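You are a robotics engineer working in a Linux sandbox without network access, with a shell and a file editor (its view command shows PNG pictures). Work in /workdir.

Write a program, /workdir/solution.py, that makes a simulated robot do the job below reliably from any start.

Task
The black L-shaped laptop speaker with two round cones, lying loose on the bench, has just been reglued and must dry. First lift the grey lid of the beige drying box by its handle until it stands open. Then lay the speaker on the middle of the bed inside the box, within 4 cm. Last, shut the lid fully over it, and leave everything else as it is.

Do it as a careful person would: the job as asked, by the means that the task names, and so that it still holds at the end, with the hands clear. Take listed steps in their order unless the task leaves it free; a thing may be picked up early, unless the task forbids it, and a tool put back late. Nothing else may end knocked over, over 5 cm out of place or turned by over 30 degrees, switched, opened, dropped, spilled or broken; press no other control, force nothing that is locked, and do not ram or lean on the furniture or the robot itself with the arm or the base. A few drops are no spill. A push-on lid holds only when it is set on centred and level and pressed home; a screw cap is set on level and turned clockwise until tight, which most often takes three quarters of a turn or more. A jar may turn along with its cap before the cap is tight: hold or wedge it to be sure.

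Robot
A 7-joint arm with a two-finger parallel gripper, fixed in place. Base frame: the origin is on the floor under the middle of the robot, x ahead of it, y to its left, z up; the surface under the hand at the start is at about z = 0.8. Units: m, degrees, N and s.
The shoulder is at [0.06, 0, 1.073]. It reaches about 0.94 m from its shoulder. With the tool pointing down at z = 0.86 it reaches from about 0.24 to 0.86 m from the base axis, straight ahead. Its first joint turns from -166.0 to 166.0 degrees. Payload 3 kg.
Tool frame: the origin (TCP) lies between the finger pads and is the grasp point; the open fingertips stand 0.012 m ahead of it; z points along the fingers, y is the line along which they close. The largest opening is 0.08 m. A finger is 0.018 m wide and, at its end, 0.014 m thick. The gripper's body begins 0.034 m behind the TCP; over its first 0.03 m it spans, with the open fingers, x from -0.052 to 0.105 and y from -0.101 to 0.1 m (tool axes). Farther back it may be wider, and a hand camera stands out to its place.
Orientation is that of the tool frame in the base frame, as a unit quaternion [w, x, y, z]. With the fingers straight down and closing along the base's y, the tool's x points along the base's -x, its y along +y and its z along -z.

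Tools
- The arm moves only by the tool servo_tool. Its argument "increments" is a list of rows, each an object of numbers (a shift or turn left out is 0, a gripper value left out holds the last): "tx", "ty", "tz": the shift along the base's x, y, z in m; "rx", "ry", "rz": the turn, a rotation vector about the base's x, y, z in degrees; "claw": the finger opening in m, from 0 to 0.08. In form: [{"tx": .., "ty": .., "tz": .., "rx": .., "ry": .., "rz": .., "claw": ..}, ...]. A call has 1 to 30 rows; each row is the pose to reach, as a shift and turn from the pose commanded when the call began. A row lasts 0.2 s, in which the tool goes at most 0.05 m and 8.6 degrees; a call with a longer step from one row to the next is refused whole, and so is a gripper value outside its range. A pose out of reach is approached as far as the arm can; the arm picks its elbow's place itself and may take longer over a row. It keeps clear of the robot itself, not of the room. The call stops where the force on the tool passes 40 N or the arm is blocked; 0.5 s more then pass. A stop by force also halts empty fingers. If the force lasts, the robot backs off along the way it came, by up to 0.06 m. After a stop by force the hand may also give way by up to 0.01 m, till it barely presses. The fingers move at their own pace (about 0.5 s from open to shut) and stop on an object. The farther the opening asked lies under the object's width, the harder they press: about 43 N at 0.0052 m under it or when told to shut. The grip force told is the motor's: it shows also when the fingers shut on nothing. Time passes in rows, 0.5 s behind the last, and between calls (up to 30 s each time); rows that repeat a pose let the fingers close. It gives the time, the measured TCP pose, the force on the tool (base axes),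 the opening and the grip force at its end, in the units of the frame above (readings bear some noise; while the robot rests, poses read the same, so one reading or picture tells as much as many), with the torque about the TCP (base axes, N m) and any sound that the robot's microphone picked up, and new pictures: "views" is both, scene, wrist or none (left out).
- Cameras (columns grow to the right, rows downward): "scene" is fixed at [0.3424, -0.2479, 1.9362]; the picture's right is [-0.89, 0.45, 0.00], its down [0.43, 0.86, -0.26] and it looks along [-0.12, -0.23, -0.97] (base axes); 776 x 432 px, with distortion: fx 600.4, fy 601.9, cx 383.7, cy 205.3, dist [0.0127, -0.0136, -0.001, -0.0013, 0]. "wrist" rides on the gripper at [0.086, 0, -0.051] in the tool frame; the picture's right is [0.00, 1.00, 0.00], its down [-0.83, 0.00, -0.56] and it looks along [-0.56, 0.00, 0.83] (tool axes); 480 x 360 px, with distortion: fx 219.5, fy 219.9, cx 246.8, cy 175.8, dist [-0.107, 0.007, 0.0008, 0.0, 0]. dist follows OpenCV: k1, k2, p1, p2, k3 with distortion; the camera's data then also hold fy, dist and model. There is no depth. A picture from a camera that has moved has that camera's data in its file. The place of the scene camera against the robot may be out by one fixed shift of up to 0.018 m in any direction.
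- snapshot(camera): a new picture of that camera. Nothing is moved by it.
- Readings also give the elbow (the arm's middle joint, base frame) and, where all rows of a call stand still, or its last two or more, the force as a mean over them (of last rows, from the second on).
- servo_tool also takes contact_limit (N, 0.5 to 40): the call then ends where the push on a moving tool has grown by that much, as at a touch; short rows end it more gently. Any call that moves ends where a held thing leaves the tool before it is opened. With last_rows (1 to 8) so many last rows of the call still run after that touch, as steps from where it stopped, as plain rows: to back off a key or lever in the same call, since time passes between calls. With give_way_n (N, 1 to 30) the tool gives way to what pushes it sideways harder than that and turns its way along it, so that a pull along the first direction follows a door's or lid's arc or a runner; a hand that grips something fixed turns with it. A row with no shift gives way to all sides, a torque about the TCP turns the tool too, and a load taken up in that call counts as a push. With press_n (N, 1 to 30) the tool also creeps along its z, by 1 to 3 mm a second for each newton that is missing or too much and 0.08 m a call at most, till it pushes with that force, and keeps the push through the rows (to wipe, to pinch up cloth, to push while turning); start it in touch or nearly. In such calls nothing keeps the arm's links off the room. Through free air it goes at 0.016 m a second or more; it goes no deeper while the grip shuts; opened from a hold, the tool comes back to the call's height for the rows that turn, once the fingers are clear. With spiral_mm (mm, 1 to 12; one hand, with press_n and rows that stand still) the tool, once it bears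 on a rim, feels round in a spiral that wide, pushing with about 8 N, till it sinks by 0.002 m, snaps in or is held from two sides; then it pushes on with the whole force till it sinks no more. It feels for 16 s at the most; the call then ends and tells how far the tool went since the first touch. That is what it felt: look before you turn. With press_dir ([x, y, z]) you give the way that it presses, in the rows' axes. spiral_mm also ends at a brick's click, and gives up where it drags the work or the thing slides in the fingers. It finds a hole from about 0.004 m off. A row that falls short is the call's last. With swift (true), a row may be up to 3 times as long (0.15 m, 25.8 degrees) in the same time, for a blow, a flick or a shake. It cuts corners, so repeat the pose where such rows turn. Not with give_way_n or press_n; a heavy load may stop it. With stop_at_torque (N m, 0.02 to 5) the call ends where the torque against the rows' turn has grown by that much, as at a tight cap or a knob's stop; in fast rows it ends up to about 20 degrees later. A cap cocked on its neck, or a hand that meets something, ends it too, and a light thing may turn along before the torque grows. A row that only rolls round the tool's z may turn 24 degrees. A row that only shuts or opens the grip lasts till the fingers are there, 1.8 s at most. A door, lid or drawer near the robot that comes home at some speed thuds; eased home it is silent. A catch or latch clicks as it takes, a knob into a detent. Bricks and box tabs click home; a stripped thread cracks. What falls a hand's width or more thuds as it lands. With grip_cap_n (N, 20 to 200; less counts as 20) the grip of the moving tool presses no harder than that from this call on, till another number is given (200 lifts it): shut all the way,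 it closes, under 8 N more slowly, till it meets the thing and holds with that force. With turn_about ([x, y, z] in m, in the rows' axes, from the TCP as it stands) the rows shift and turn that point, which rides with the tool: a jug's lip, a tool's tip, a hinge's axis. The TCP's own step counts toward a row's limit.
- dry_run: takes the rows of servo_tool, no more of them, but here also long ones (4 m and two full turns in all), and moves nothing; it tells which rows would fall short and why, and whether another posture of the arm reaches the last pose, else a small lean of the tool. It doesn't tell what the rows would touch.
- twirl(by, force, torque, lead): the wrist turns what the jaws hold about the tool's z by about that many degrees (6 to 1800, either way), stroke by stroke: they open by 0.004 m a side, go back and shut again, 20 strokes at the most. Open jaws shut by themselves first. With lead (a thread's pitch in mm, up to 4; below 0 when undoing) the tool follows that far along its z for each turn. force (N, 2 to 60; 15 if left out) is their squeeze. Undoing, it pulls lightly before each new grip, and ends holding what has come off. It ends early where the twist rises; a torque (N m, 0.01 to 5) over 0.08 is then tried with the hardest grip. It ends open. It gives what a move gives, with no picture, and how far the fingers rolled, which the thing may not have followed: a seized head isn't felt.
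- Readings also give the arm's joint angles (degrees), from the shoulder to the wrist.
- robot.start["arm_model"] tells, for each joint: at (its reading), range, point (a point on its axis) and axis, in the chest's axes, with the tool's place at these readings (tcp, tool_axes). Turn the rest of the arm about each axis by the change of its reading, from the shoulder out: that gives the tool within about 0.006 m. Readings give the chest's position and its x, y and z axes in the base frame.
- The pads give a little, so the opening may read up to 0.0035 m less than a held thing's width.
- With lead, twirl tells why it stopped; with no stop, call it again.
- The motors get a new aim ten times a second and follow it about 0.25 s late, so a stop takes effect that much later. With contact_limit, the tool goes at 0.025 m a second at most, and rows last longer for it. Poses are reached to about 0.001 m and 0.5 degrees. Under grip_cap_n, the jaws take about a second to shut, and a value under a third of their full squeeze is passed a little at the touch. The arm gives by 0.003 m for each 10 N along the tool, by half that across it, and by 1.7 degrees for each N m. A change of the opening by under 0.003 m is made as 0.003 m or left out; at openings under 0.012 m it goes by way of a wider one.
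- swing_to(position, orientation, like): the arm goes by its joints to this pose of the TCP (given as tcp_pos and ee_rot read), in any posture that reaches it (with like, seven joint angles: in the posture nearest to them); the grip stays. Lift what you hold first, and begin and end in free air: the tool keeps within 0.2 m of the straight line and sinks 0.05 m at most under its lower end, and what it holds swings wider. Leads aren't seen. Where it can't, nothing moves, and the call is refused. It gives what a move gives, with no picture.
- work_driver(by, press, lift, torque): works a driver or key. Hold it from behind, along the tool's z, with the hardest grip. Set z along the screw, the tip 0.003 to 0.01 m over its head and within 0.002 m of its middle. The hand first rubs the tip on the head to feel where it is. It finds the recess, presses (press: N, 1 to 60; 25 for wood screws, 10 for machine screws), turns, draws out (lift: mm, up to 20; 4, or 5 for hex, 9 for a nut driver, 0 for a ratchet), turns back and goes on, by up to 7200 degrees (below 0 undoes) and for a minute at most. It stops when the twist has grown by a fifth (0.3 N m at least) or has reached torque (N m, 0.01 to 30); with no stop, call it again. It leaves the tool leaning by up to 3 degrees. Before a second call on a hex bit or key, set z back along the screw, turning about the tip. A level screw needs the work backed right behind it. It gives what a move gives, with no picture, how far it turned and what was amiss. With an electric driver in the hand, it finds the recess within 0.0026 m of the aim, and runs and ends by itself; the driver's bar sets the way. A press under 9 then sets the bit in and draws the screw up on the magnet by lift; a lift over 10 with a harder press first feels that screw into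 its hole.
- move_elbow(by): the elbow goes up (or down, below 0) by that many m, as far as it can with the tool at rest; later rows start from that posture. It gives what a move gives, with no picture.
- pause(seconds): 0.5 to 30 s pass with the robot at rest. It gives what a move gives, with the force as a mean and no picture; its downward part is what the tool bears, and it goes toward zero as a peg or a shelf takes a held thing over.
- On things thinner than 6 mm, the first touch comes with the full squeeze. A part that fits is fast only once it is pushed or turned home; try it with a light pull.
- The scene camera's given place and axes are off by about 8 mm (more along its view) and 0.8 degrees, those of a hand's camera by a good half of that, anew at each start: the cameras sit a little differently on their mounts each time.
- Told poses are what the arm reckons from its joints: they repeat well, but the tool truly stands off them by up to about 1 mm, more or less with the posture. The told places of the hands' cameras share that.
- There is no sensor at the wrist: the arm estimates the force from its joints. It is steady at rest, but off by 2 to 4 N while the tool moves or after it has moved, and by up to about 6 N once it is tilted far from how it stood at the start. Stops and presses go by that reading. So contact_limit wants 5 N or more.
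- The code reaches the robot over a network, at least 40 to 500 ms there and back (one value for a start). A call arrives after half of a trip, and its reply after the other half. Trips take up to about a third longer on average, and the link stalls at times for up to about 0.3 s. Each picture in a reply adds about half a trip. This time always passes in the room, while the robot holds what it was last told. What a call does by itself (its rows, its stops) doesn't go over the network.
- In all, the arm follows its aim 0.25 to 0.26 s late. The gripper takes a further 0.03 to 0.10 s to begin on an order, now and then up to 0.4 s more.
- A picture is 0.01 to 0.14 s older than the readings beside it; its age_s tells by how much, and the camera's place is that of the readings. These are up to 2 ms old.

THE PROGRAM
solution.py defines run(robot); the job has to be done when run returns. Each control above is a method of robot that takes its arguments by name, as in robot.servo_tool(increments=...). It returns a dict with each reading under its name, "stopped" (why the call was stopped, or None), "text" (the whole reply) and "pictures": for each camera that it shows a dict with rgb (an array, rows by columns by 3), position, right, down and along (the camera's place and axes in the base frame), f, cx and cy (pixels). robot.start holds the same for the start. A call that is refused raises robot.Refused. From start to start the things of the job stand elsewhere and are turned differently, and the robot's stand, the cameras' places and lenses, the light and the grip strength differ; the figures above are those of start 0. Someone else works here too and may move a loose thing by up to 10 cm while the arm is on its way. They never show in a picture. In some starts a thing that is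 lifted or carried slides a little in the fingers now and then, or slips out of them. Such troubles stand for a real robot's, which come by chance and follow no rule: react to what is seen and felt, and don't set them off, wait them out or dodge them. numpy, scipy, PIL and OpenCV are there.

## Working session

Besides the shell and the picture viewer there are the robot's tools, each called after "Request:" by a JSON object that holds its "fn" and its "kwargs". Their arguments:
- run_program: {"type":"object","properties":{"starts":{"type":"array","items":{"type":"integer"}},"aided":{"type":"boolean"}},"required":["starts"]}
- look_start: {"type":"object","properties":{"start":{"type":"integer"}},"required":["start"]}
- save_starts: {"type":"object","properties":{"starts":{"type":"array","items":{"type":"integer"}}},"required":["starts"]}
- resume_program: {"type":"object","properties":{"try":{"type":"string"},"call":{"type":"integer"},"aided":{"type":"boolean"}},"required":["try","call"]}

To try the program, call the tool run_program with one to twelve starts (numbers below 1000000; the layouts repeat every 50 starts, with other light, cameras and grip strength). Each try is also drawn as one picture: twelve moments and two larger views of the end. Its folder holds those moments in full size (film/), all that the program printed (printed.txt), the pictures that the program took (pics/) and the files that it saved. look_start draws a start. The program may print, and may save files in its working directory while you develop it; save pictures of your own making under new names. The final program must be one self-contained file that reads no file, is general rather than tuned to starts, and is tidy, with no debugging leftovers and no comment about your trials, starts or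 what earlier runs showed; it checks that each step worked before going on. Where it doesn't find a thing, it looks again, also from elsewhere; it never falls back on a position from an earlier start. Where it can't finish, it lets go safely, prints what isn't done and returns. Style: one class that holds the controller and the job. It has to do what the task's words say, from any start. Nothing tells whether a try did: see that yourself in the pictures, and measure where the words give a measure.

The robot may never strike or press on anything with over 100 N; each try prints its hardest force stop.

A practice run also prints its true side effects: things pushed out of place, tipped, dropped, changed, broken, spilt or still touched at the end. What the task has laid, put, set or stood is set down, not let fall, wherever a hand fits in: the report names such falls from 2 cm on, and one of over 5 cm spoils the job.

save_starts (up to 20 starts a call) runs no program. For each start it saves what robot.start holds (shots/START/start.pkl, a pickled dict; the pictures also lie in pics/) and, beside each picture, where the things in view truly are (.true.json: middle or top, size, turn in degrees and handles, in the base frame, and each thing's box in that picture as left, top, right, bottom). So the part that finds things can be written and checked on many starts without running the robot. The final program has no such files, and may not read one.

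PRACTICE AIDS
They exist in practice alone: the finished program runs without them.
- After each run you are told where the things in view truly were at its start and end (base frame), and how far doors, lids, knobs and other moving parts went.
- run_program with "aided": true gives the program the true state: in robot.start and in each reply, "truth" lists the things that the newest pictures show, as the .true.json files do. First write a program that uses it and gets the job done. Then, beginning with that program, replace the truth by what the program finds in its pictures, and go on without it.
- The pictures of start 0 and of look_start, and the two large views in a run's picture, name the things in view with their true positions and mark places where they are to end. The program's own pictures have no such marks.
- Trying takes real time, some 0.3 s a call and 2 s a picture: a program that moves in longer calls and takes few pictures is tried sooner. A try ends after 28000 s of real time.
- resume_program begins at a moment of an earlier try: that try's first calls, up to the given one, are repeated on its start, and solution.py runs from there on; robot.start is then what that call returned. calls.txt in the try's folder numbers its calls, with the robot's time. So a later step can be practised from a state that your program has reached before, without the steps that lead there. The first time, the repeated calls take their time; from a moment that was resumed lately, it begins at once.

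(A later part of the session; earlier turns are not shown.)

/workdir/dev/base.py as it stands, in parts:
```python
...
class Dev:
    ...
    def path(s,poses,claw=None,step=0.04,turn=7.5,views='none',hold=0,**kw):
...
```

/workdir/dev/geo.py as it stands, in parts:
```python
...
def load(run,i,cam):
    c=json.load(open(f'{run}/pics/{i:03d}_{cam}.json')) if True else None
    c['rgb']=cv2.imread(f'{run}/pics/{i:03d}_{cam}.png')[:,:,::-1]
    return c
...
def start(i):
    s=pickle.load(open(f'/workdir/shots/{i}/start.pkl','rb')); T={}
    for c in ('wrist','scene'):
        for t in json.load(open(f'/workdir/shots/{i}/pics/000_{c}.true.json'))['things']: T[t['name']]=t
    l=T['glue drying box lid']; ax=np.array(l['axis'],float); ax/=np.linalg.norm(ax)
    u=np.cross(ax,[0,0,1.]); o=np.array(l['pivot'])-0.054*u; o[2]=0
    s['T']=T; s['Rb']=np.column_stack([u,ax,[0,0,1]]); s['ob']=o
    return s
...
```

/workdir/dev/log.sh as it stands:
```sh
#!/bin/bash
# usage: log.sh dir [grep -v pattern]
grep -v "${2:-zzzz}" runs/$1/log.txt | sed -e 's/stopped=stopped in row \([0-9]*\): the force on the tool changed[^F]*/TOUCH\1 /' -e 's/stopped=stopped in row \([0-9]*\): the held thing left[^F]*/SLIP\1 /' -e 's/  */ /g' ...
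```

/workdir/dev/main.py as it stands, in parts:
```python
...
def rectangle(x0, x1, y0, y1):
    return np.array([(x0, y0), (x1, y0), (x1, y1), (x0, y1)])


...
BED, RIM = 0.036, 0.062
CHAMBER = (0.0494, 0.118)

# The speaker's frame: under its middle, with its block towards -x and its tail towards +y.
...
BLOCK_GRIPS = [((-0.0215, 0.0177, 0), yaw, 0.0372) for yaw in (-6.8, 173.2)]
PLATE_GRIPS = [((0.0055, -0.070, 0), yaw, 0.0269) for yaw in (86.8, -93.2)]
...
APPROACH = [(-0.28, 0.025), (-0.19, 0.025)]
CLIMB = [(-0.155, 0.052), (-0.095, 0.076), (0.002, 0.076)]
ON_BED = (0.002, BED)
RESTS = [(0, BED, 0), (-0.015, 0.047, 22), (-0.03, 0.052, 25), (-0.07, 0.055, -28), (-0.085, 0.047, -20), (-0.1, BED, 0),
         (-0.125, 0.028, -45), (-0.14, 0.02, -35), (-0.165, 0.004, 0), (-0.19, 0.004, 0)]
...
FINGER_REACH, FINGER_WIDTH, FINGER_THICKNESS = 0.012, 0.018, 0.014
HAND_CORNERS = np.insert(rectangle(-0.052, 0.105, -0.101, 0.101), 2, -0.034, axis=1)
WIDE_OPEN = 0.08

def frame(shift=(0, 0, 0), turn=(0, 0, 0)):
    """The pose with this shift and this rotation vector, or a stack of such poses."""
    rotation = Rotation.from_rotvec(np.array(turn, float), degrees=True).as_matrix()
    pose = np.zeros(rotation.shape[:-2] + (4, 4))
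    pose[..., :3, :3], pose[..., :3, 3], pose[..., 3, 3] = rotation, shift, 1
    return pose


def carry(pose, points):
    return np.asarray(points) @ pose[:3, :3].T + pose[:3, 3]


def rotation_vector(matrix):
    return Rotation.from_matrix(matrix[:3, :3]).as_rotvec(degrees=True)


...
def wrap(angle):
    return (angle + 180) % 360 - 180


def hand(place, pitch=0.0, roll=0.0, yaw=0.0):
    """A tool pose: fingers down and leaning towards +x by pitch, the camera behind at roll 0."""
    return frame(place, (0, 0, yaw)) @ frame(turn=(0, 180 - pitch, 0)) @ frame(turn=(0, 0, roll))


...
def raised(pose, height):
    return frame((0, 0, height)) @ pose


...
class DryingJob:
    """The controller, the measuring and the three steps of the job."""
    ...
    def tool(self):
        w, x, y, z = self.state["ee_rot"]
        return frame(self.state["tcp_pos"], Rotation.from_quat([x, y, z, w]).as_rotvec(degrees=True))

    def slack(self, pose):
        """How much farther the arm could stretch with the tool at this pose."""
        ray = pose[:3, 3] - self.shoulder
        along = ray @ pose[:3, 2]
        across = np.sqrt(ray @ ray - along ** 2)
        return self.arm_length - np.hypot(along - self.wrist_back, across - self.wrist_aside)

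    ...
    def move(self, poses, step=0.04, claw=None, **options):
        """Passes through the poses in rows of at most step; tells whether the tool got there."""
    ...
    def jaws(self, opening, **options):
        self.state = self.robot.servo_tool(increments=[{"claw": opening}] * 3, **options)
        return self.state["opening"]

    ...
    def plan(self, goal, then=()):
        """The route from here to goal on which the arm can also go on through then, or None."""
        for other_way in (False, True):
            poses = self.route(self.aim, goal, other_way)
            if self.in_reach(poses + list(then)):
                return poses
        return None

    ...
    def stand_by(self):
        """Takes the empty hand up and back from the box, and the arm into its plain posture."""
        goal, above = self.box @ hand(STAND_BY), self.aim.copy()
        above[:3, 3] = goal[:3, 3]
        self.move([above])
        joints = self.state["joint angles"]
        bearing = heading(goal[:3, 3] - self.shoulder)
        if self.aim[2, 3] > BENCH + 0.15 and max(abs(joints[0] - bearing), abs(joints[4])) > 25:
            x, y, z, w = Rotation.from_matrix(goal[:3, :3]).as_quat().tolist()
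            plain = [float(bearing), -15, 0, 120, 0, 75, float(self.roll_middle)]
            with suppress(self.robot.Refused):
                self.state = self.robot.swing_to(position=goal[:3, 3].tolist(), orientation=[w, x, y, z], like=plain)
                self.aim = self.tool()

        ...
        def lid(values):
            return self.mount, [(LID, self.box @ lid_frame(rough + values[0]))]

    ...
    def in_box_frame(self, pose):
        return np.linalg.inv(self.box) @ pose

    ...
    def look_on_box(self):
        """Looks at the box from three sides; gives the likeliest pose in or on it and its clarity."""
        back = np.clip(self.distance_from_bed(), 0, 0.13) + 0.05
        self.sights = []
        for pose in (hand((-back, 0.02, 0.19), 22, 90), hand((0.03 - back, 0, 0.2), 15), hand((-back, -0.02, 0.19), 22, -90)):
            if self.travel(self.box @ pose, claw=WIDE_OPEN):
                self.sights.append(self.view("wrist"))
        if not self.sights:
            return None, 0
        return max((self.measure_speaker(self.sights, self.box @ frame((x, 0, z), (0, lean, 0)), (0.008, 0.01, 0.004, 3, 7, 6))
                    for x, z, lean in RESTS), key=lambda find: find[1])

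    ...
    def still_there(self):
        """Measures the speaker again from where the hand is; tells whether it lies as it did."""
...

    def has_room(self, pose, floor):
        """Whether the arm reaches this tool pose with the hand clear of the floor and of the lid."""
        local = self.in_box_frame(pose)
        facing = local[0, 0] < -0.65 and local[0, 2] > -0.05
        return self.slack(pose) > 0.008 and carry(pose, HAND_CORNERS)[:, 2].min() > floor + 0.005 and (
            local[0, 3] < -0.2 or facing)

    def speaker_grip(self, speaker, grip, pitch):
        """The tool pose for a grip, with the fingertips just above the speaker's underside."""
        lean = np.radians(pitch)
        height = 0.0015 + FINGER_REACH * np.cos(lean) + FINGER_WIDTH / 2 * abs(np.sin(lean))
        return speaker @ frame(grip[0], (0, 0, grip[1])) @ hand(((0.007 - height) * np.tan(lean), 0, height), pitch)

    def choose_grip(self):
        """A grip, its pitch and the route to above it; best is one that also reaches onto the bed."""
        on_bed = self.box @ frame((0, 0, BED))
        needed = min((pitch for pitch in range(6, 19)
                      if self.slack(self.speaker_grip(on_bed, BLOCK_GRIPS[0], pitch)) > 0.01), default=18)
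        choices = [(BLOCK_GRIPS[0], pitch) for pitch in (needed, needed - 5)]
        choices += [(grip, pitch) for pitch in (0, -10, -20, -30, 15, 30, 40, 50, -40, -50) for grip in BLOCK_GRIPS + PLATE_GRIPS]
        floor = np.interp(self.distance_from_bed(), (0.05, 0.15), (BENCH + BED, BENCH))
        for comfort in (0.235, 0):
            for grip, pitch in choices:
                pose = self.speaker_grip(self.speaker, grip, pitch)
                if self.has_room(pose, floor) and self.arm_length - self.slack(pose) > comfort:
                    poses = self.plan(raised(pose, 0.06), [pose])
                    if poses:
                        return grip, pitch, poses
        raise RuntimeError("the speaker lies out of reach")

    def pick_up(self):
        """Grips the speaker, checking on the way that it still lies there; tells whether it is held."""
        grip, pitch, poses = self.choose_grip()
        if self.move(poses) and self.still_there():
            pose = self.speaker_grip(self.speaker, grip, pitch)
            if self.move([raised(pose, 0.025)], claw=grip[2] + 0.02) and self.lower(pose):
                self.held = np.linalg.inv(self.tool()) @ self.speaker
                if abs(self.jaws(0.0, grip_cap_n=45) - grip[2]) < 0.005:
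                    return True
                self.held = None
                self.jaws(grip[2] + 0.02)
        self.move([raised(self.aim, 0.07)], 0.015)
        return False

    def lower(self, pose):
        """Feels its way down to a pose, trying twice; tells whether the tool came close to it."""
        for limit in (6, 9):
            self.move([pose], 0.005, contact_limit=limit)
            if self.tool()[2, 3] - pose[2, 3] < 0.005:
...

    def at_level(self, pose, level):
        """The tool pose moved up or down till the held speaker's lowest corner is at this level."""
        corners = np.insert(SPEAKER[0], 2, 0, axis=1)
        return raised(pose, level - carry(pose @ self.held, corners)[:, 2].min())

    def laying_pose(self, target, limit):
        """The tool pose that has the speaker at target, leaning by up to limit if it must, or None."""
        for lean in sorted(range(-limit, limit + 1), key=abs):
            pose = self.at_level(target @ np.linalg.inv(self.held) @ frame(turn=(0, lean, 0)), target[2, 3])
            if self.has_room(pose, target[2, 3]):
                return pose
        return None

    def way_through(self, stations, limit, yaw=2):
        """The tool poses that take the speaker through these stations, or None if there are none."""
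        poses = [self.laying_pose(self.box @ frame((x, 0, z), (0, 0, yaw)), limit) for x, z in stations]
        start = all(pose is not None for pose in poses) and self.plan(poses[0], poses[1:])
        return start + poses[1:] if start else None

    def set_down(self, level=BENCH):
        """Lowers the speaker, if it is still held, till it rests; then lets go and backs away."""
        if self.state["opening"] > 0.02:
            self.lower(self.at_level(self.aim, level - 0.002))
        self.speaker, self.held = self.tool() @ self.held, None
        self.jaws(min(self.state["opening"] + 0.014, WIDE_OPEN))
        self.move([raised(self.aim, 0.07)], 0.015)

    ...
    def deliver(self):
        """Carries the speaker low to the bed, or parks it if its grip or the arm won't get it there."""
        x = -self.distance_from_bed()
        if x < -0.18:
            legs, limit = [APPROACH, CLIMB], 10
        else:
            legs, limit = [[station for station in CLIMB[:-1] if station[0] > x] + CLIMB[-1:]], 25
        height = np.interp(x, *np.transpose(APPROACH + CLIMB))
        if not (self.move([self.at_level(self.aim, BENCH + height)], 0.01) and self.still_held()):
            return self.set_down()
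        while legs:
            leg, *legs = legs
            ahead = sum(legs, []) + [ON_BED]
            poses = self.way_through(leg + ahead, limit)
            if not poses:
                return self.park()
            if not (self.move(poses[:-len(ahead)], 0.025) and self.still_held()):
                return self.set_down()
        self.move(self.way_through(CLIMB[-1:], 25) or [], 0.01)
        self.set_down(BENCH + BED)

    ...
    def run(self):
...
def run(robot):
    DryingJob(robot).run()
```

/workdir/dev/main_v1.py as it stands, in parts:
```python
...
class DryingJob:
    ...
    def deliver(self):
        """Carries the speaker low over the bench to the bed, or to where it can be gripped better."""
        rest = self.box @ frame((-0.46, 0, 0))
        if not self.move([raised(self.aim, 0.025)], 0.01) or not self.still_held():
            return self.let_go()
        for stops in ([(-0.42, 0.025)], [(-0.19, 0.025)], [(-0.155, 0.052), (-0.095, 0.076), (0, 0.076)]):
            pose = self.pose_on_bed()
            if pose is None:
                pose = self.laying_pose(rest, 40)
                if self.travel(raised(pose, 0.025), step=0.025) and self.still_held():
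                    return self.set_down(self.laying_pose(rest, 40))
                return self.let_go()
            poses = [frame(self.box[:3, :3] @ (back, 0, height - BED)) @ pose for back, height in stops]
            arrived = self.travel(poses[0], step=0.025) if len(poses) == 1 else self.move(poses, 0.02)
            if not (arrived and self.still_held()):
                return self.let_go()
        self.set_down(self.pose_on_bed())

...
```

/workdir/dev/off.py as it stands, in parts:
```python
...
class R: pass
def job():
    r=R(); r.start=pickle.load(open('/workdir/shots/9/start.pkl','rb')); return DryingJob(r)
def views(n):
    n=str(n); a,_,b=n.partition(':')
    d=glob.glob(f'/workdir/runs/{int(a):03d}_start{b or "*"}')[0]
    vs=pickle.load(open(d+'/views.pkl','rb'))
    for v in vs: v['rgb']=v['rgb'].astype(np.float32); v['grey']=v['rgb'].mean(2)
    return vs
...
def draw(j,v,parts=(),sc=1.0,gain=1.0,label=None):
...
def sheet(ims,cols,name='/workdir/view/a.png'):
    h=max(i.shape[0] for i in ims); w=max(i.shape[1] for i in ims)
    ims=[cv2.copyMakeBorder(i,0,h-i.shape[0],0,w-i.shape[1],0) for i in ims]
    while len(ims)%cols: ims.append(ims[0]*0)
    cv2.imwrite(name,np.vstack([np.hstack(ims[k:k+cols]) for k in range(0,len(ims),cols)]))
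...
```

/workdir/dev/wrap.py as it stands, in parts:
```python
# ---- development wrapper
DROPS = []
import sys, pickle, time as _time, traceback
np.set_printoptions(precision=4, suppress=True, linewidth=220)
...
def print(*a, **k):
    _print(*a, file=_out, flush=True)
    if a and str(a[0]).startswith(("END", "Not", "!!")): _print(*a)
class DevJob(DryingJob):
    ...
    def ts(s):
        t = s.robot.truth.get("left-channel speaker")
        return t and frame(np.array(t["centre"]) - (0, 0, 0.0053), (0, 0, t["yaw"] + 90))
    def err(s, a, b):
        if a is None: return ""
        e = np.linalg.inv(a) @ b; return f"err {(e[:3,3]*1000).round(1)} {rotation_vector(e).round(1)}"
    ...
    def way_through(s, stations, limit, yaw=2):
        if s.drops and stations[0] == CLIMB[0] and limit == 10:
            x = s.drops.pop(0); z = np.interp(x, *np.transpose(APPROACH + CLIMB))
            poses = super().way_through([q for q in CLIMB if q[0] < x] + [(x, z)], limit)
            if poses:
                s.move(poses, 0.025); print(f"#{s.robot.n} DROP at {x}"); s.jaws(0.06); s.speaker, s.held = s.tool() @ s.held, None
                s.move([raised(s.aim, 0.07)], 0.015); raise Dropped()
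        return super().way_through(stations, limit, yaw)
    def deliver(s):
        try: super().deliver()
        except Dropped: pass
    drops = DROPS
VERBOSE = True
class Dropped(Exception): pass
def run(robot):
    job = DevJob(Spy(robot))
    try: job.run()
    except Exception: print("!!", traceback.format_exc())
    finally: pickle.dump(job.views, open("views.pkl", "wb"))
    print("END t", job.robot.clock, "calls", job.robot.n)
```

```bash
cd /workdir && python - <<'E'
import numpy as np
def nat(r,pitch,z=0.815):
    p=np.radians(pitch); t=np.array([np.sin(p),-np.cos(p)]); n=np.array([np.cos(p),np.sin(p)])
    w=np.array([r,z-1.073])-0.2071*t-0.088*n; d=np.linalg.norm(w)
    j4=np.degrees(np.arccos(np.clip((d*d-0.3266**2-0.3928**2)/(2*0.3266*0.3928),-1,1)))+26.8
    a=np.degrees(np.arccos(np.clip((0.3266**2+d*d-0.3928**2)/(2*0.3266*d),-1,1)))
    j2=90-a-np.degrees(np.arctan2(w[1],w[0]))-14.6
    return d,j2,j4,180-j2-j4-pitch
for r in (0.25,0.28,0.31,0.34,0.37,0.40,0.43,0.46,0.5,0.55,0.6):
    print(r,' | '.join('%.2f %3.0f %3.0f %3.0f'%nat(r,p) for p in (-35,-30,-20,-10,0,10,20)))
E
python - <<'E'
import sys; sys.path.insert(0,'/workdir/dev')
from off import *
import pickle
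st=pickle.load(open('/workdir/shots/5/start.pkl','rb')); r=R(); r.start=st; j=DryingJob(r)
V={v['n']:v for v in views('10:5')}
for n in (66,84,116):
    v=V[n]; j.box=v['box']; j.held=v['held']
    print(n, j.in_box_frame(frame(j.shoulder))[:3,3])
    for x,z in APPROACH+CLIMB+[ON_BED]:
        T=j.box@frame((x,0,z),(0,0,2)); p=j.laying_pose(T,10)
        print(x,z,None if p is None else (round(j.slack(p),4),np.degrees(np.arcsin(j.in_box_frame(p)[0,2])).round(1)))
    T=j.box@frame((0.002,0,BED),(0,0,2))
    for lean in range(-10,11,2):
        pose=j.at_level(T@np.linalg.inv(j.held)@frame(turn=(0,lean,0)),T[2,3]); print(lean,round(j.slack(pose),4),(carry(pose,HAND_CORNERS)[:,2]-T[2,3]).round(4))
E
```

```text
0.25 0.30   5 159  51 | 0.28   2 162  46 | 0.24  -3 169  34 | 0.20  -6 176  21 | 0.17  -7 182   5 | 0.15  -2 186 -14 | 0.13  10 188 -38
0.28 0.33   8 153  53 | 0.31   6 157  48 | 0.27   1 164  35 | 0.23  -3 171  22 | 0.20  -3 176   7 | 0.17  -0 181 -11 | 0.16   9 184 -33
0.31 0.36  12 148  55 | 0.34   9 151  50 | 0.30   4 159  37 | 0.26   1 165  24 | 0.23  -0 171   9 | 0.20   2 176  -9 | 0.18   9 179 -29
0.34 0.39  15 142  58 | 0.37  12 146  52 | 0.33   8 153  39 | 0.29   4 160  26 | 0.26   3 166  11 | 0.23   5 171  -6 | 0.21  10 175 -25
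0.37 0.42  18 136  60 | 0.40  16 140  54 | 0.36  11 148  41 | 0.32   8 155  28 | 0.29   6 161  13 | 0.26   7 166  -4 | 0.24  12 170 -22
0.4 0.45  22 130  63 | 0.43  19 134  57 | 0.39  14 142  44 | 0.35  11 149  30 | 0.32   9 156  15 | 0.29  10 161  -1 | 0.26  13 165 -19
0.43 0.48  25 124  66 | 0.46  23 128  59 | 0.42  18 136  46 | 0.38  14 144  32 | 0.35  12 150  17 | 0.32  13 156   1 | 0.29  15 160 -15
0.46 0.51  29 117  69 | 0.49  26 122  62 | 0.45  21 130  49 | 0.41  18 138  35 | 0.38  16 145  20 | 0.34  15 150   4 | 0.32  18 155 -13
0.5 0.55  34 108  73 | 0.53  31 113  66 | 0.49  26 122  52 | 0.45  22 130  38 | 0.42  20 137  23 | 0.38  19 143   8 | 0.36  21 148  -9
0.55 0.60  42  95  79 | 0.58  38 100  72 | 0.54  33 110  57 | 0.50  28 119  43 | 0.46  25 127  28 | 0.43  24 133  12 | 0.41  25 139  -4
0.6 0.65  50  79  86 | 0.63  46  85  78 | 0.59  40  97  63 | 0.55  35 107  48 | 0.51  31 116  33 | 0.48  30 123  17 | 0.46  30 129   1
66 [-0.8219 -0.3173  0.273 ]
-0.28 0.025 (np.float64(0.2355), np.float64(17.9))
-0.19 0.025 (np.float64(0.1611), np.float64(17.9))
-0.155 0.052 (np.float64(0.1332), np.float64(17.9))
-0.095 0.076 (np.float64(0.0814), np.float64(17.9))
0.002 0.076 None
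0.002 0.036 None
-10 0.0152 [ 0.0718 -0.0018 -0.002   0.0716]
-8 0.0111 [0.0704 0.0016 0.0014 0.0702]
-6 0.0068 [0.0688 0.005  0.0048 0.0686]
-4 0.0023 [0.0672 0.0084 0.0082 0.067 ]
-2 -0.0024 [0.0655 0.0118 0.0116 0.0652]
0 -0.0073 [0.0637 0.0152 0.015  0.0634]
2 -0.0122 [0.0646 0.0214 0.0212 0.0644]
4 -0.0174 [0.0655 0.0276 0.0273 0.0653]
6 -0.0228 [0.0663 0.0337 0.0335 0.0661]
8 -0.0284 [0.067  0.0398 0.0396 0.0668]
10 -0.0341 [0.0676 0.0458 0.0456 0.0674]
84 [-0.8219 -0.3173  0.273 ]
-0.28 0.025 (np.float64(0.2345), np.float64(17.6))
-0.19 0.025 (np.float64(0.16), np.float64(17.6))
-0.155 0.052 (np.float64(0.132), np.float64(17.6))
-0.095 0.076 (np.float64(0.0802), np.float64(17.6))
0.002 0.076 None
0.002 0.036 None
-10 0.0142 [ 0.0726 -0.0004 -0.0006  0.0724]
-8 0.0101 [0.0711 0.003  0.0028 0.0709]
-6 0.0057 [0.0695 0.0064 0.0062 0.0693]
-4 0.0012 [0.0678 0.0098 0.0096 0.0677]
-2 -0.0035 [0.0661 0.0132 0.013  0.0659]
0 -0.0085 [0.0643 0.0166 0.0164 0.0641]
2 -0.0134 [0.0652 0.0228 0.0226 0.065 ]
4 -0.0186 [0.0661 0.0289 0.0287 0.0659]
6 -0.024 [0.0669 0.0351 0.0349 0.0667]
8 -0.0296 [0.0676 0.0411 0.041  0.0674]
10 -0.0353 [0.0682 0.0472 0.047  0.068 ]
116 [-0.8219 -0.3173  0.273 ]
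-0.28 0.025 (np.float64(0.2354), np.float64(17.9))
-0.19 0.025 (np.float64(0.1609), np.float64(17.9))
-0.155 0.052 (np.float64(0.133), np.float64(17.9))
-0.095 0.076 (np.float64(0.0812), np.float64(17.9))
0.002 0.076 (np.float64(0.0089), np.float64(23.8))
0.002 0.036 None
-10 0.0149 [ 0.0718 -0.0017 -0.0006  0.0729]
-8 0.0109 [0.0704 0.0018 0.0028 0.0714]
-6 0.0066 [0.0688 0.0052 0.0062 0.0699]
-4 0.0021 [0.0672 0.0086 0.0096 0.0682]
-2 -0.0026 [0.0654 0.012  0.013  0.0665]
0 -0.0075 [0.0636 0.0153 0.0164 0.0647]
2 -0.0124 [0.0646 0.0215 0.0226 0.0657]
4 -0.0176 [0.0655 0.0277 0.0288 0.0665]
6 -0.0229 [0.0663 0.0339 0.0349 0.0673]
8 -0.0285 [0.067  0.04   0.041  0.0681]
10 -0.0343 [0.0676 0.046  0.0471 0.0687]
```

```bash
cd /workdir && python - <<'E'
s=open('dev/main.py').read()
def rep(a,b,n=1):
    global s
    assert s.count(a)>=1,a
    s=s.replace(a,b)
rep('''HAND_CORNERS = np.insert(rectangle(-0.052, 0.105, -0.101, 0.101), 2, -0.034, axis=1)
''','''HAND_FACE = np.array([(x, y, -0.034) for x in np.linspace(-0.052, 0.105, 40) for y in (-0.05, 0.05)])
''')
rep('''CHAMBER = (0.0494, 0.118)
''','''PROFILE = np.transpose([(-0.122, 0.005), (-0.118, BED), (-0.064, BED), (-0.060, RIM)])
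''')
rep("(0.002, 0.076)]","(0, 0.076)]"); rep("ON_BED = (0.002, BED)","ON_BED = (0, BED)")
rep("RESTS = [(0, BED, 0), ","RESTS = [(0, BED, 0), (0.025, 0.05, -25), ")
i=s.index("    def has_room("); k=s.index("    def speaker_grip(")
s=s[:i]+'''    def has_room(self, pose):
        """Whether the arm reaches this tool pose with the hand clear of the bench, box and lid."""
        local = self.in_box_frame(pose)
        x, _, z = carry(local, HAND_FACE).T
        facing = local[0, 0] < -0.65 and local[0, 2] > -0.05
        return self.slack(pose) > 0.006 and np.all(z > np.interp(x, *PROFILE) + 0.004) and (local[0, 3] < -0.2 or facing)

    def strain(self, pose):
        """By how much the fingers should lean more towards the robot to keep the arm from folding up."""
        ray = (pose[:3, 3] - self.shoulder)[:2]
        radius = np.linalg.norm(ray)
        lean = np.degrees(np.arcsin(pose[:2, 2] @ ray / radius))
        return max(0, lean - np.interp(radius, (0.25, 0.32, 0.44, 0.52, 0.6), (-22, -9, 1, 25, 90)))

'''+s[k:]
i=s.index("    def choose_grip("); k=s.index("    def at_level(")
s=s[:i]+'''    def choose_grip(self):
        """A grip, its pitch and the route to above it; best is one that also reaches onto the bed."""
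        on_bed = self.box @ frame((0, 0, BED))
        needed = min((pitch for pitch in range(6, 20)
                      if self.slack(self.speaker_grip(on_bed, BLOCK_GRIPS[0], pitch)) > 0.01), default=20)
        choices = [(BLOCK_GRIPS[0], pitch) for pitch in (needed, needed - 4)]
        choices += [(grip, pitch) for pitch in (0, -12, -22, -32, 15, 30, 40, 50, -45) for grip in BLOCK_GRIPS + PLATE_GRIPS]
        for grip, pitch in sorted(choices, key=lambda choice: self.strain(self.speaker_grip(self.speaker, *choice))):
            pose = self.speaker_grip(self.speaker, grip, pitch)
            poses = self.has_room(pose) and self.plan(raised(pose, 0.06), [pose])
            if poses:
                return grip, pitch, poses
        raise RuntimeError("the speaker lies out of reach")

    def pick_up(self):
        """Grips the speaker, checking on the way that it still lies there; tells whether it is held."""
        grip, pitch, poses = self.choose_grip()
        if not (self.move(poses) and self.still_there()):
            return False
        pose = self.speaker_grip(self.speaker, grip, pitch)
        if self.move([raised(pose, 0.05)], claw=grip[2] + 0.02) and self.lower(pose, 7):
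            self.held = np.linalg.inv(self.tool()) @ self.speaker
            if abs(self.jaws(0.0, grip_cap_n=45) - grip[2]) < 0.005:
                return True
            self.held = None
            self.jaws(grip[2] + 0.02)
        self.move([raised(self.aim, 0.07)], 0.015)
        return False

    def lower(self, pose, force):
        """Feels its way down to a pose; tells whether the tool came close to it."""
        self.move([pose], 0.005, contact_limit=force)
        return self.tool()[2, 3] - pose[2, 3] < 0.005

'''+s[k:]
rep("self.has_room(pose, target[2, 3])","self.has_room(pose)")
rep('''            self.lower(self.at_level(self.aim, level - 0.002))
''','''            pose = self.at_level(self.aim, level - 0.002)
            if not self.lower(pose, 6):
                self.lower(pose, 9)
''')
rep("height = 0.0015 + FINGER_REACH","height = 0.002 + FINGER_REACH")
rep("[APPROACH, CLIMB], 10","[APPROACH, CLIMB], 12")
rep("(hand((-back, 0.02, 0.19), 22, 90), hand((0.03 - back, 0, 0.2), 15), hand((-back, -0.02, 0.19), 22, -90))","(hand((-back, 0.02, 0.19), 22, 90), hand((-back, -0.02, 0.19), 22, -90), hand((0.03 - back, 0, 0.2), 15))")
rep("abs(joints[4])) > 25","abs(joints[4])) > 40")
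open('dev/main.py','w').write(s)
w=open('dev/wrap.py').read()
w=w.replace("limit == 10","limit == 12").replace("    drops = DROPS\n","").replace("DROPS = []\n","NDROPS = 4\n")
w=w.replace("    try: job.run()","    g = np.random.default_rng(int(abs(sum(robot.start['joint angles'])) * 10)); job.drops = list(g.permutation(np.linspace(-0.165, -0.01, NDROPS + 1)[:-1] + g.uniform(0, 0.155 / max(NDROPS, 1), NDROPS)).round(3))\n    try: job.run()")
open('dev/wrap.py','w').write(w)
E
cat dev/main.py dev/wrap.py > solution.py && python -c "import solution"
```

```text
(no output)
```

Request:
{"fn": "run_program", "kwargs": {"starts": [9,7,23], "aided": true}}

```text
start 9: the program ran to its end; ended at 191 s after 101 calls; force stops 0; side effects: left-channel speaker was let fall 4 cm into its place; picture: runs/011_start9/film.png
truly, at the start (base frame, m): glue drying box lid middle [0.878, 0.12, 0.866], turned to -0.0 degrees (shut 0.0, open 100.0); left-channel speaker middle [0.302, 0.243, 0.805], turned -83.0 degrees; glue drying box bed top [0.88, 0.12, 0.836], turned -90.0 degrees
truly, at the end (base frame, m): glue drying box lid middle [0.878, 0.12, 0.866], turned to -0.0 degrees (shut 0.0, open 100.0); glue drying box bed top [0.88, 0.12, 0.836], turned -90.0 degrees; bottom cover middle [0.601, 0.15, 0.802], turned -88.0 degrees; fault note middle [0.61, 0.27, 0.802], turned -82.0 degrees; screw tray middle [0.55, -0.155, 0.804], turned -90.0 degrees; right-hand laptop fan middle [0.37, -0.171, 0.804], turned -90.0 degrees; right-hand fan wheel middle [0.37, -0.17, 0.804], turned to -0.0 degrees (shut 0.0, open 360.0); index card middle [0.54, 0.415, 0.801], turned 0.0 degrees; rubber stamp middle [0.645, 0.385, 0.833], turned -90.0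 degrees; star driver middle [0.775, -0.095, 0.872], turned -90.0 degrees; glue drying box power key middle [0.795, 0.223, 0.836], slid to -0.0 (shut 0.0, open 0.002); battery link middle [0.574, -0.189, 0.804], turned -82.0 degrees; five point driver middle [0.775, -0.131, 0.872], turned -90.0 degrees
truly, parts that move: glue drying box lid turns from 0 (shut) to 100 (open) degrees: -0 at the start, -0 to 98 on the way, -0 at the end; right-hand fan wheel turns from 0 (shut) to 360 (open) degrees: -0 at the start, -0 to -0 on the way, -0 at the end; glue drying box power key slides from 0 (shut) to 2 (open) mm: -0 at the start, -0 to -0 on the way, -0 at the end; desk lamp switch slides from 0 (shut) to 2 (open) mm: -0 at the start, -0 to -0 on the way, -0 at the end
END t 190.5 calls 101

start 7: the program ran to its end; ended at 257 s after 148 calls; force stops 0; side effects: none; picture: runs/011_start7/film.png
truly, at the start (base frame, m): glue drying box lid middle [0.847, -0.394, 0.866], turned to -0.0 degrees (shut 0.0, open 100.0); left-channel speaker middle [0.362, 0.015, 0.805], turned -141.0 degrees; glue drying box bed top [0.848, -0.395, 0.836], turned -135.0 degrees; laptop middle [0.257, -0.61, 0.813], turned -135.0 degrees; port board middle [0.417, -0.547, 0.817], turned -135.0 degrees; battery link middle [0.414, -0.398, 0.804], turned -127.0 degrees; laptop lid middle [0.256, -0.609, 0.802], turned to -0.0 degrees (shut 0.0, open 125.0); flat driver middle [0.546, -0.552, 0.872], turned -135.0 degrees; screw tray middle [0.421, -0.357, 0.804], turned -135.0 degrees; cross driver middle [0.573, -0.525, 0.872], turned -135.0 degrees; logic board middle [0.279, -0.667, 0.814], turned -135.0 degrees; five point driver middle [0.597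, -0.499, 0.872], turned -135.0 degrees; right-hand fan wheel middle [0.283, -0.24, 0.804], turned to -0.0 degrees (shut 0.0, open 360.0); right-hand laptop fan middle [0.282, -0.241, 0.804], turned -135.0 degrees; star driver middle [0.623, -0.473, 0.872], turned -135.0 degrees; driver block middle [0.583, -0.513, 0.821], turned -135.0 degrees
truly, at the end (base frame, m): glue drying box lid middle [0.847, -0.394, 0.866], turned to -0.0 degrees (shut 0.0, open 100.0); glue drying box bed top [0.848, -0.395, 0.836], turned -135.0 degrees; bottom cover middle [0.673, -0.177, 0.802], turned -133.0 degrees; fault note middle [0.764, -0.099, 0.802], turned -127.0 degrees; screw tray middle [0.421, -0.357, 0.804], turned -135.0 degrees; right-hand laptop fan middle [0.282, -0.241, 0.804], turned -135.0 degrees; right-hand fan wheel middle [0.283, -0.24, 0.804], turned to -0.0 degrees (shut 0.0, open 360.0); index card middle [0.817, 0.053, 0.801], turned -45.0 degrees; rubber stamp middle [0.87, -0.042, 0.833], turned -135.0 degrees; star driver middle [0.623, -0.473, 0.872], turned -135.0 degrees; glue drying box power key middle [0.861, -0.263, 0.836], slid to -0.0 (shut 0.0, open 0.002); battery link middle [0.414, -0.398, 0.804], turned -127.0 degrees; five point driver middle [0.597, -0.499, 0.872], turned -135.0 degrees
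truly, parts that move: glue drying box lid turns from 0 (shut) to 100 (open) degrees: -0 at the start, -0 to 96.7 on the way, -0 at the end; laptop lid turns from 0 (shut) to 125 (open) degrees: -0 at the start, -0 to -0 on the way, -0 at the end; right-hand fan wheel turns from 0 (shut) to 360 (open) degrees: -0 at the start, -0 to -0 on the way, -0 at the end; glue drying box power key slides from 0 (shut) to 2 (open) mm: -0 at the start, -0 to -0 on the way, -0 at the end; desk lamp switch slides from 0 (shut) to 2 (open) mm: -0 at the start, -0 to -0 on the way, -0 at the end
END t 256.5 calls 148

start 23: the program ran to its end; ended at 221 s after 130 calls; force stops 0; side effects: none; picture: runs/011_start23/film.png
truly, at the start (base frame, m): glue drying box lid middle [0.17, -0.878, 0.866], turned to -0.0 degrees (shut 0.0, open 100.0); left-channel speaker middle [0.019, -0.295, 0.805], turned 113.0 degrees; glue drying box bed top [0.17, -0.88, 0.836], turned 180.0 degrees; battery link middle [-0.139, -0.574, 0.804], turned -172.0 degrees; screw tray middle [-0.105, -0.55, 0.804], turned -180.0 degrees; flat driver middle [-0.154, -0.776, 0.872], turned -180.0 degrees; right-hand fan wheel middle [-0.12, -0.37, 0.804], turned to -0.0 degrees (shut 0.0, open 360.0); right-hand laptop fan middle [-0.121, -0.37, 0.804], turned -180.0 degrees; cross driver middle [-0.117, -0.776, 0.872], turned 180.0 degrees; five point driver middle [-0.081, -0.775, 0.872], turned -180.0 degrees; star driver middle [-0.045, -0.775, 0.872], turned -180.0 degrees; port board middle [-0.242, -0.682, 0.817], turned 180.0 degrees; driver block middle [-0.1, -0.775, 0.821], turned -180.0 degrees; laptop middle [-0.4, -0.613, 0.813], turned 180.0 degrees
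truly, at the end (base frame, m): glue drying box lid middle [0.17, -0.878, 0.866], turned to -0.0 degrees (shut 0.0, open 100.0); glue drying box bed top [0.17, -0.879, 0.836], turned -180.0 degrees; bottom cover middle [0.2, -0.601, 0.802], turned -178.0 degrees; fault note middle [0.32, -0.61, 0.802], turned -172.0 degrees; screw tray middle [-0.105, -0.55, 0.804], turned -180.0 degrees; right-hand laptop fan middle [-0.121, -0.37, 0.804], turned -180.0 degrees; right-hand fan wheel middle [-0.12, -0.37, 0.804], turned to -0.0 degrees (shut 0.0, open 360.0); index card middle [0.465, -0.54, 0.801], turned -90.0 degrees; rubber stamp middle [0.435, -0.645, 0.833], turned -180.0 degrees; star driver middle [-0.045, -0.775, 0.872], turned -180.0 degrees; glue drying box power key middle [0.273, -0.795, 0.836], slid to -0.0 (shut 0.0, open 0.002); battery link middle [-0.139, -0.574, 0.804], turned -172.0 degrees; five point driver middle [-0.081, -0.775, 0.872], turned -180.0 degrees
truly, parts that move: glue drying box lid turns from 0 (shut) to 100 (open) degrees: -0 at the start, -0 to 94.6 on the way, -0 at the end; right-hand fan wheel turns from 0 (shut) to 360 (open) degrees: -0 at the start, -0 to -0 on the way, -0 at the end; glue drying box power key slides from 0 (shut) to 2 (open) mm: -0 at the start, -0 to -0 on the way, -0 at the end; desk lamp switch slides from 0 (shut) to 2 (open) mm: -0 at the start, -0 to -0 on the way, -0 at the end
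END t 220.9 calls 130
```

```bash
cd /workdir && for s in 9 7 23; do echo "== $s"; dev/log.sh 011_start$s "<genexpr>\|lid True\|survey\|stand_by\|move short"; done
```

```text
== 9
#39 t=81.8 FOUND at [-0.578 0.122 -0. ] [ 0. -0. 7.] err [-0.3 -0.3 0.1] [ 0.1 -0.1 0. ] 0
#40 grip -6.8 pitch -12
#42 still_there 0.89 at [-0.578 0.122 -0.001] chg [-0.2 -0.2 -0.9] [-0.1 0.1 0. ] err [-0.5 -0.5 -0.8] [0.1 0. 0. ] 0
#47 still_held 0.96 at [-0.579 0.122 0.026] chg [-0.8 0.5 0.6] [-0. 1. 0.1] err [-1.7 0.1 -1.1] [0. 1. 0.1] 0
#47 PARK from 0.579 q=[13.1, -1.8, 35.5, 161.2, 20.0, 29.9, 29.8]
#49 set_down (0.803,) open 0.0374 q=[-3.2, 25.0, 17.0, 121.6, -4.7, 44.9, 23.6]
#56 t=110.2 FOUND at [-0.279 -0.001 0.001] [ 0. 0. -0.] err [-0.5 -0.6 -1.1] [0.1 0.1 0.5] 0
#57 grip -6.8 pitch 6
#59 still_there 0.79 at [-0.279 -0.001 0.001] chg [-0.1 0.1 0. ] [-0.1 -0. 0. ] err [-0.6 -0.4 -1. ] [0. 0.1 0.5] 0
#64 still_held 0.96 at [-0.281 -0. 0.025] chg [-1.6 0.6 0.8] [0.3 0.4 0.1] err [-2.2 0.1 -0.4] [0.2 0.6 0.6] 0
#67 still_held 0.96 at [-0.19 -0. 0.026] chg [-0.1 0.2 0.5] [ 0.3 0.1 -0.2] err [-2.5 0.2 -0. ] [0.3 0.1 0.8] 0
#69 DROP at -0.018
#79 t=142.4 FOUND at [-0.011 -0.002 0.034] [-0. -0. 0.] err [ 0.9 -0.4 -1.9] [-0. -0.1 0.2] 0
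 #84 servo_tool t=155.3 stopped=None F=[2.6, -2.4, 6.5] p=[0.9214, 0.12, 0.9454] q=[3.8, 55.3, 0.6, 69.6, -53.5, 4.7, -34.4]
END t 190.5 calls 101
== 7
#39 t=81.8 FOUND at [-0.635 -0.055 -0. ] [ 0. -0. -6.] err [ 0.1 -0.3 -0. ] [ 0.2 -0.1 -0.2] 0
#40 grip -6.8 pitch -32
#42 still_there 0.96 at [-0.635 -0.054 -0.001] chg [-0.2 0.5 -0.8] [-0.1 0.4 -0. ] err [-0.1 0.2 -0.8] [ 0.1 0.2 -0.3] 0
#47 still_held 0.86 at [-0.636 -0.053 0.025] chg [-0.1 0.7 0.6] [ 0.4 3.2 -0.4] err [-0.7 -0.3 -0.4] [0.6 3.5 0.3] 0
#47 PARK from 0.636 q=[-57.5, 0.2, 54.3, 158.9, 36.5, 46.9, 23.5]
#49 set_down (0.803,) open 0.0374 q=[-45.2, 47.9, 31.3, 87.9, -7.8, 73.8, 37.2]
 #50 servo_tool t=101.8 TOUCH6 F=[0.8, -0.2, -0.5] p=[0.652, -0.1739, 0.818] q=[-44.5, 50.0, 30.3, 87.6, -8.3, 71.9, 36.9]
#57 t=111.3 FOUND at [-0.28 0.001 0.001] [ 0. -0. 0.] err [ 0.1 0.5 -0.5] [ 0.5 -0.3 1. ] 0
#58 grip -6.8 pitch 20
#60 still_there 0.84 at [-0.28 0.001 0.001] chg [ 0.1 0.1 -0.3] [-0.3 -0. -0.1] err [ 0.3 0.5 -0.8] [ 0.1 -0.3 0.9] 0
#65 still_held 0.74 at [-0.279 -0.001 0.025] chg [ 1. -0.6 -0.2] [ 0. 0.1 -0.2] err [ 0.5 -1.3 -1.3] [ 0.2 -0.2 0.7] 0
#68 still_held 0.78 at [-0.189 0. 0.025] chg [ 0.6 -0.3 0. ] [-0.5 -0.2 0.2] err [ 2.1 -1.4 -1.5] [-0.4 -0.2 1.3] 0
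#70 DROP at -0.069
#101 t=177.6 FOUND at [-0.092 0.001 0.037] [-2. -0. 4.] err [1.7 0.4 0.9] [-2.3 -0.2 2.5] 0
#102 grip -6.8 pitch 20
#104 still_there 0.32 at [-0.092 0.001 0.037] chg [-0.1 0. 0. ] [-0.4 1.2 0.2] err [1.6 0.5 0.9] [-2.7 1. 2.7] 0
#109 still_held 0.69 at [-0.093 0.003 0.079] chg [-1. 2.6 -2. ] [ 1.2 2.4 -0.1] err [-0.2 2.8 -1.6] [-1.4 3.5 1.7] 0
#112 still_held 0.63 at [0. 0. 0.076] chg [0.2 0.1 0.6] [ 0.1 -0.1 0.6] err [-0.1 2.4 -1.8] [-0.1 0.1 2.5] 3
#114 set_down (0.8360000000000001,) open 0.0373 q=[-21.3, 67.6, -4.7, 43.5, -9.3, 49.7, 32.8]
#124 t=207.3 FOUND at [ 0.001 -0.002 0.035] [ 1. -4. 1.] err [ 1.2 -0.1 -1. ] [ 1.2 -3.8 0.6] 0
END t 256.5 calls 148
== 23
#39 t=78.0 FOUND at [-0.586 -0.151 -0. ] [ -0. -0. -67.] err [-0.5 -0.3 -0.1] [ 0. -0.2 0.2] 0
#40 grip 86.8 pitch -32
#42 still_there 0.90 at [-0.586 -0.151 -0. ] chg [0. 0. 0.3] [-0.1 -0.2 0.1] err [-0.5 -0.2 0.3] [-0. -0.5 0.3] 0
#47 still_held 0.46 at [-0.586 -0.151 0.026] chg [ 0.3 -0.1 0.8] [ 1. -0.1 -0.3] err [-0.1 -0.6 0.7] [ 1. -0.5 1. ] 0
#47 PARK from 0.586 q=[-139.7, -6.3, 42.9, 164.4, -13.9, 49.4, -16.4]
#49 set_down (0.803,) open 0.0272 q=[-111.6, 41.7, 38.8, 103.7, -61.1, 70.1, -38.2]
#57 t=107.2 FOUND at [-0.279 -0. 0.001] [ 0. -0. -1.] err [ 0.9 0.1 -0.7] [ 0. -0. 0.4] 0
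#58 grip -6.8 pitch 20
#60 still_there 0.78 at [-0.279 0. 0.001] chg [ 0.1 0.3 -0. ] [-0.1 -0.3 -0.1] err [ 1. 0.4 -0.8] [-0.1 -0.3 0.3] 0
#65 still_held 0.85 at [-0.277 0.001 0.025] chg [ 1.4 0.9 -0.5] [ 0. 0. -0.1] err [ 1.6 1.3 -1.5] [ 0.1 -0.5 1.2] 0
#68 still_held 0.89 at [-0.19 0. 0.025] chg [-0.4 0.6 0.9] [-0. 0.1 0.1] err [ 1.4 1.6 -1.2] [0. 0.2 0.9] 0
#70 DROP at -0.14
#81 t=141.5 FOUND at [-0.155 -0.003 0.001] [ 2. 3. -5.] err [ 0. -0.4 -1.1] [1.4 2.8 0.5] 3
#82 grip -6.8 pitch 20
#84 still_there 0.84 at [-0.155 -0.003 0.001] chg [0.2 0. 0. ] [ 0.2 -0.6 0.1] err [ 0.2 -0.3 -1.1] [1.7 2.2 0.5] 3
#89 still_held 0.82 at [-0.156 -0.002 0.056] chg [-0.7 1.4 0.9] [0.4 0.7 0.6] err [ 0.1 0.8 -0.5] [1.7 3. 1.2] 3
#92 still_held 0.65 at [-0.002 0.001 0.076] chg [-1.6 0.5 0.4] [ 0.2 -0.1 -0.1] err [-1.8 1.1 -0.6] [ 0. -0. 0.8] 1
#94 set_down (0.8360000000000001,) open 0.0371 q=[-90.7, 70.2, 23.3, 42.2, -33.2, 51.1, 26.0]
#104 t=173.0 FOUND at [ 0.002 -0.001 0.037] [ 1. -0. 1.] err [-0. 0.6 1.2] [ 0.6 -0.3 0.4] 0
END t 220.9 calls 130
```

```bash
cd /workdir && python - <<'E'
w=open('dev/wrap.py').read()
w=w.replace('''        return super().way_through(stations, limit, yaw)
''','''        if s.drops and limit == 25 and stations[-1] == ON_BED and s.g.random() < 2: return None
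        return super().way_through(stations, limit, yaw)
    def lies_on_bed(s): return not s.drops and super().lies_on_bed()
    def look_on_box(s):
        p, c = super().look_on_box(); t = s.robot.truth.get("left-channel speaker", {})
        if p is not None: L = s.in_box_frame(p); print(f"#{s.robot.n} ONBOX {c:.2f} at {L[:3,3].round(3)} {rotation_vector(L).round(0)}", s.err(s.ts(), p), t.get("tilt"), "true", s.in_box_frame(s.ts())[:3,3].round(3))
        return p, c
''').replace("job.drops = list","job.g = g; job.drops = list").replace("NDROPS = 4","NDROPS = 5")
open('dev/wrap.py','w').write(w)
E
cat dev/main.py dev/wrap.py > solution.py && python -c "import solution"; dev/log.sh 011_start7 | sed -n '/DROP/,/grip/p' | grep genexpr | head -12;  python - <<'E'
import sys; sys.path.insert(0,'/workdir/dev')
from off import *
j=job(); ims=[]
for run,lo,hi in (('11:7',71,80),('11:23',71,81),('11:9',70,79)):
    for v in views(run):
        if lo<=v['n']<=hi and v['on_hand']: ims.append(draw(j,v,(),1.0,1.4))
sheet(ims[:9],3)
E
```

```text
#80 <genexpr> 0.21 at [0.007 0.003 0.033] chg [ 7. 3.3 -3.4] [3.4 5.9 3. ] err [100.9 1.4 -3.1] [3.4 5.9 2. ] 0
#80 <genexpr> 0.22 at [ 0.031 -0.021 0.051] chg [ 5.6 -21. -1.9] [-1.9 8.2 -2.8] err [124.4 -23.4 15. ] [ -1.4 -16.8 -4.2] 0
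#80 <genexpr> 0.21 at [-0.019 0.006 0.045] chg [-3.2 5.6 -3.6] [-0.6 8.9 0.2] err [74.6 4.2 9.2] [-0.3 31. -0.7] 0
#80 <genexpr> 0.33 at [-0.04 0.01 0.047] chg [-7. 10.3 -8.3] [ 0. 4.4 -1.8] err [54.1 9.2 11.7] [-0.1 29.4 -2.8] 0
#80 <genexpr> 0.19 at [-0.068 -0. 0.055] chg [ 1.9 -0. -0.6] [ 0.6 -4. -2.4] err [25.8 -0.6 19.7] [ 0.9 -32. -3.2] 0
#80 <genexpr> 0.34 at [-0.09 0.001 0.035] chg [-8.9 1.1 -9.1] [3.3 2.7 5.7] err [ 3.7 0.9 -0.3] [ 2.1 -17.2 5.2] 0
#80 <genexpr> 0.40 at [-0.094 0. 0.036] chg [6.3 0.2 0.5] [-1.6 0.6 0.9] err [0.2 0.1 0.8] [-1.6 0.6 -0.1] 0
#80 <genexpr> 0.25 at [-0.125 0.006 0.023] chg [-3.6 5.6 -4. ] [-1.8 8.8 0.1] err [-30.8 6. -13.1] [ -2.1 -36.1 -1.6] 0
#80 <genexpr> 0.25 at [-0.128 0.005 0.023] chg [11.6 5.4 -4.2] [-0.4 9.9 -0.6] err [-34.1 5.9 -12.5] [ -0.5 -25.1 -1.7] 0
#80 <genexpr> 0.11 at [-0.188 0.004 0.003] chg [-23.4 4.4 -0.8] [ 3.1 -5.1 -0.6] err [-94.4 6. -32.5] [ 3.1 -5.1 -1.6] 0
#80 <genexpr> 0.12 at [-0.19 0.006 0.003] chg [-0.2 5.5 -1.1] [ 0.6 3.8 -0.2] err [-96.2 7.1 -32.8] [ 0.6 3.8 -1.2] 0
#84 <genexpr> 0.12 at [-0.716 0.035 0.001] chg [0.1 2.2 1.2] [ 0.2 -0. 1.7] err [-621.2 46.4 -34.5] [ 0.2 -0. 9.7] 0
```

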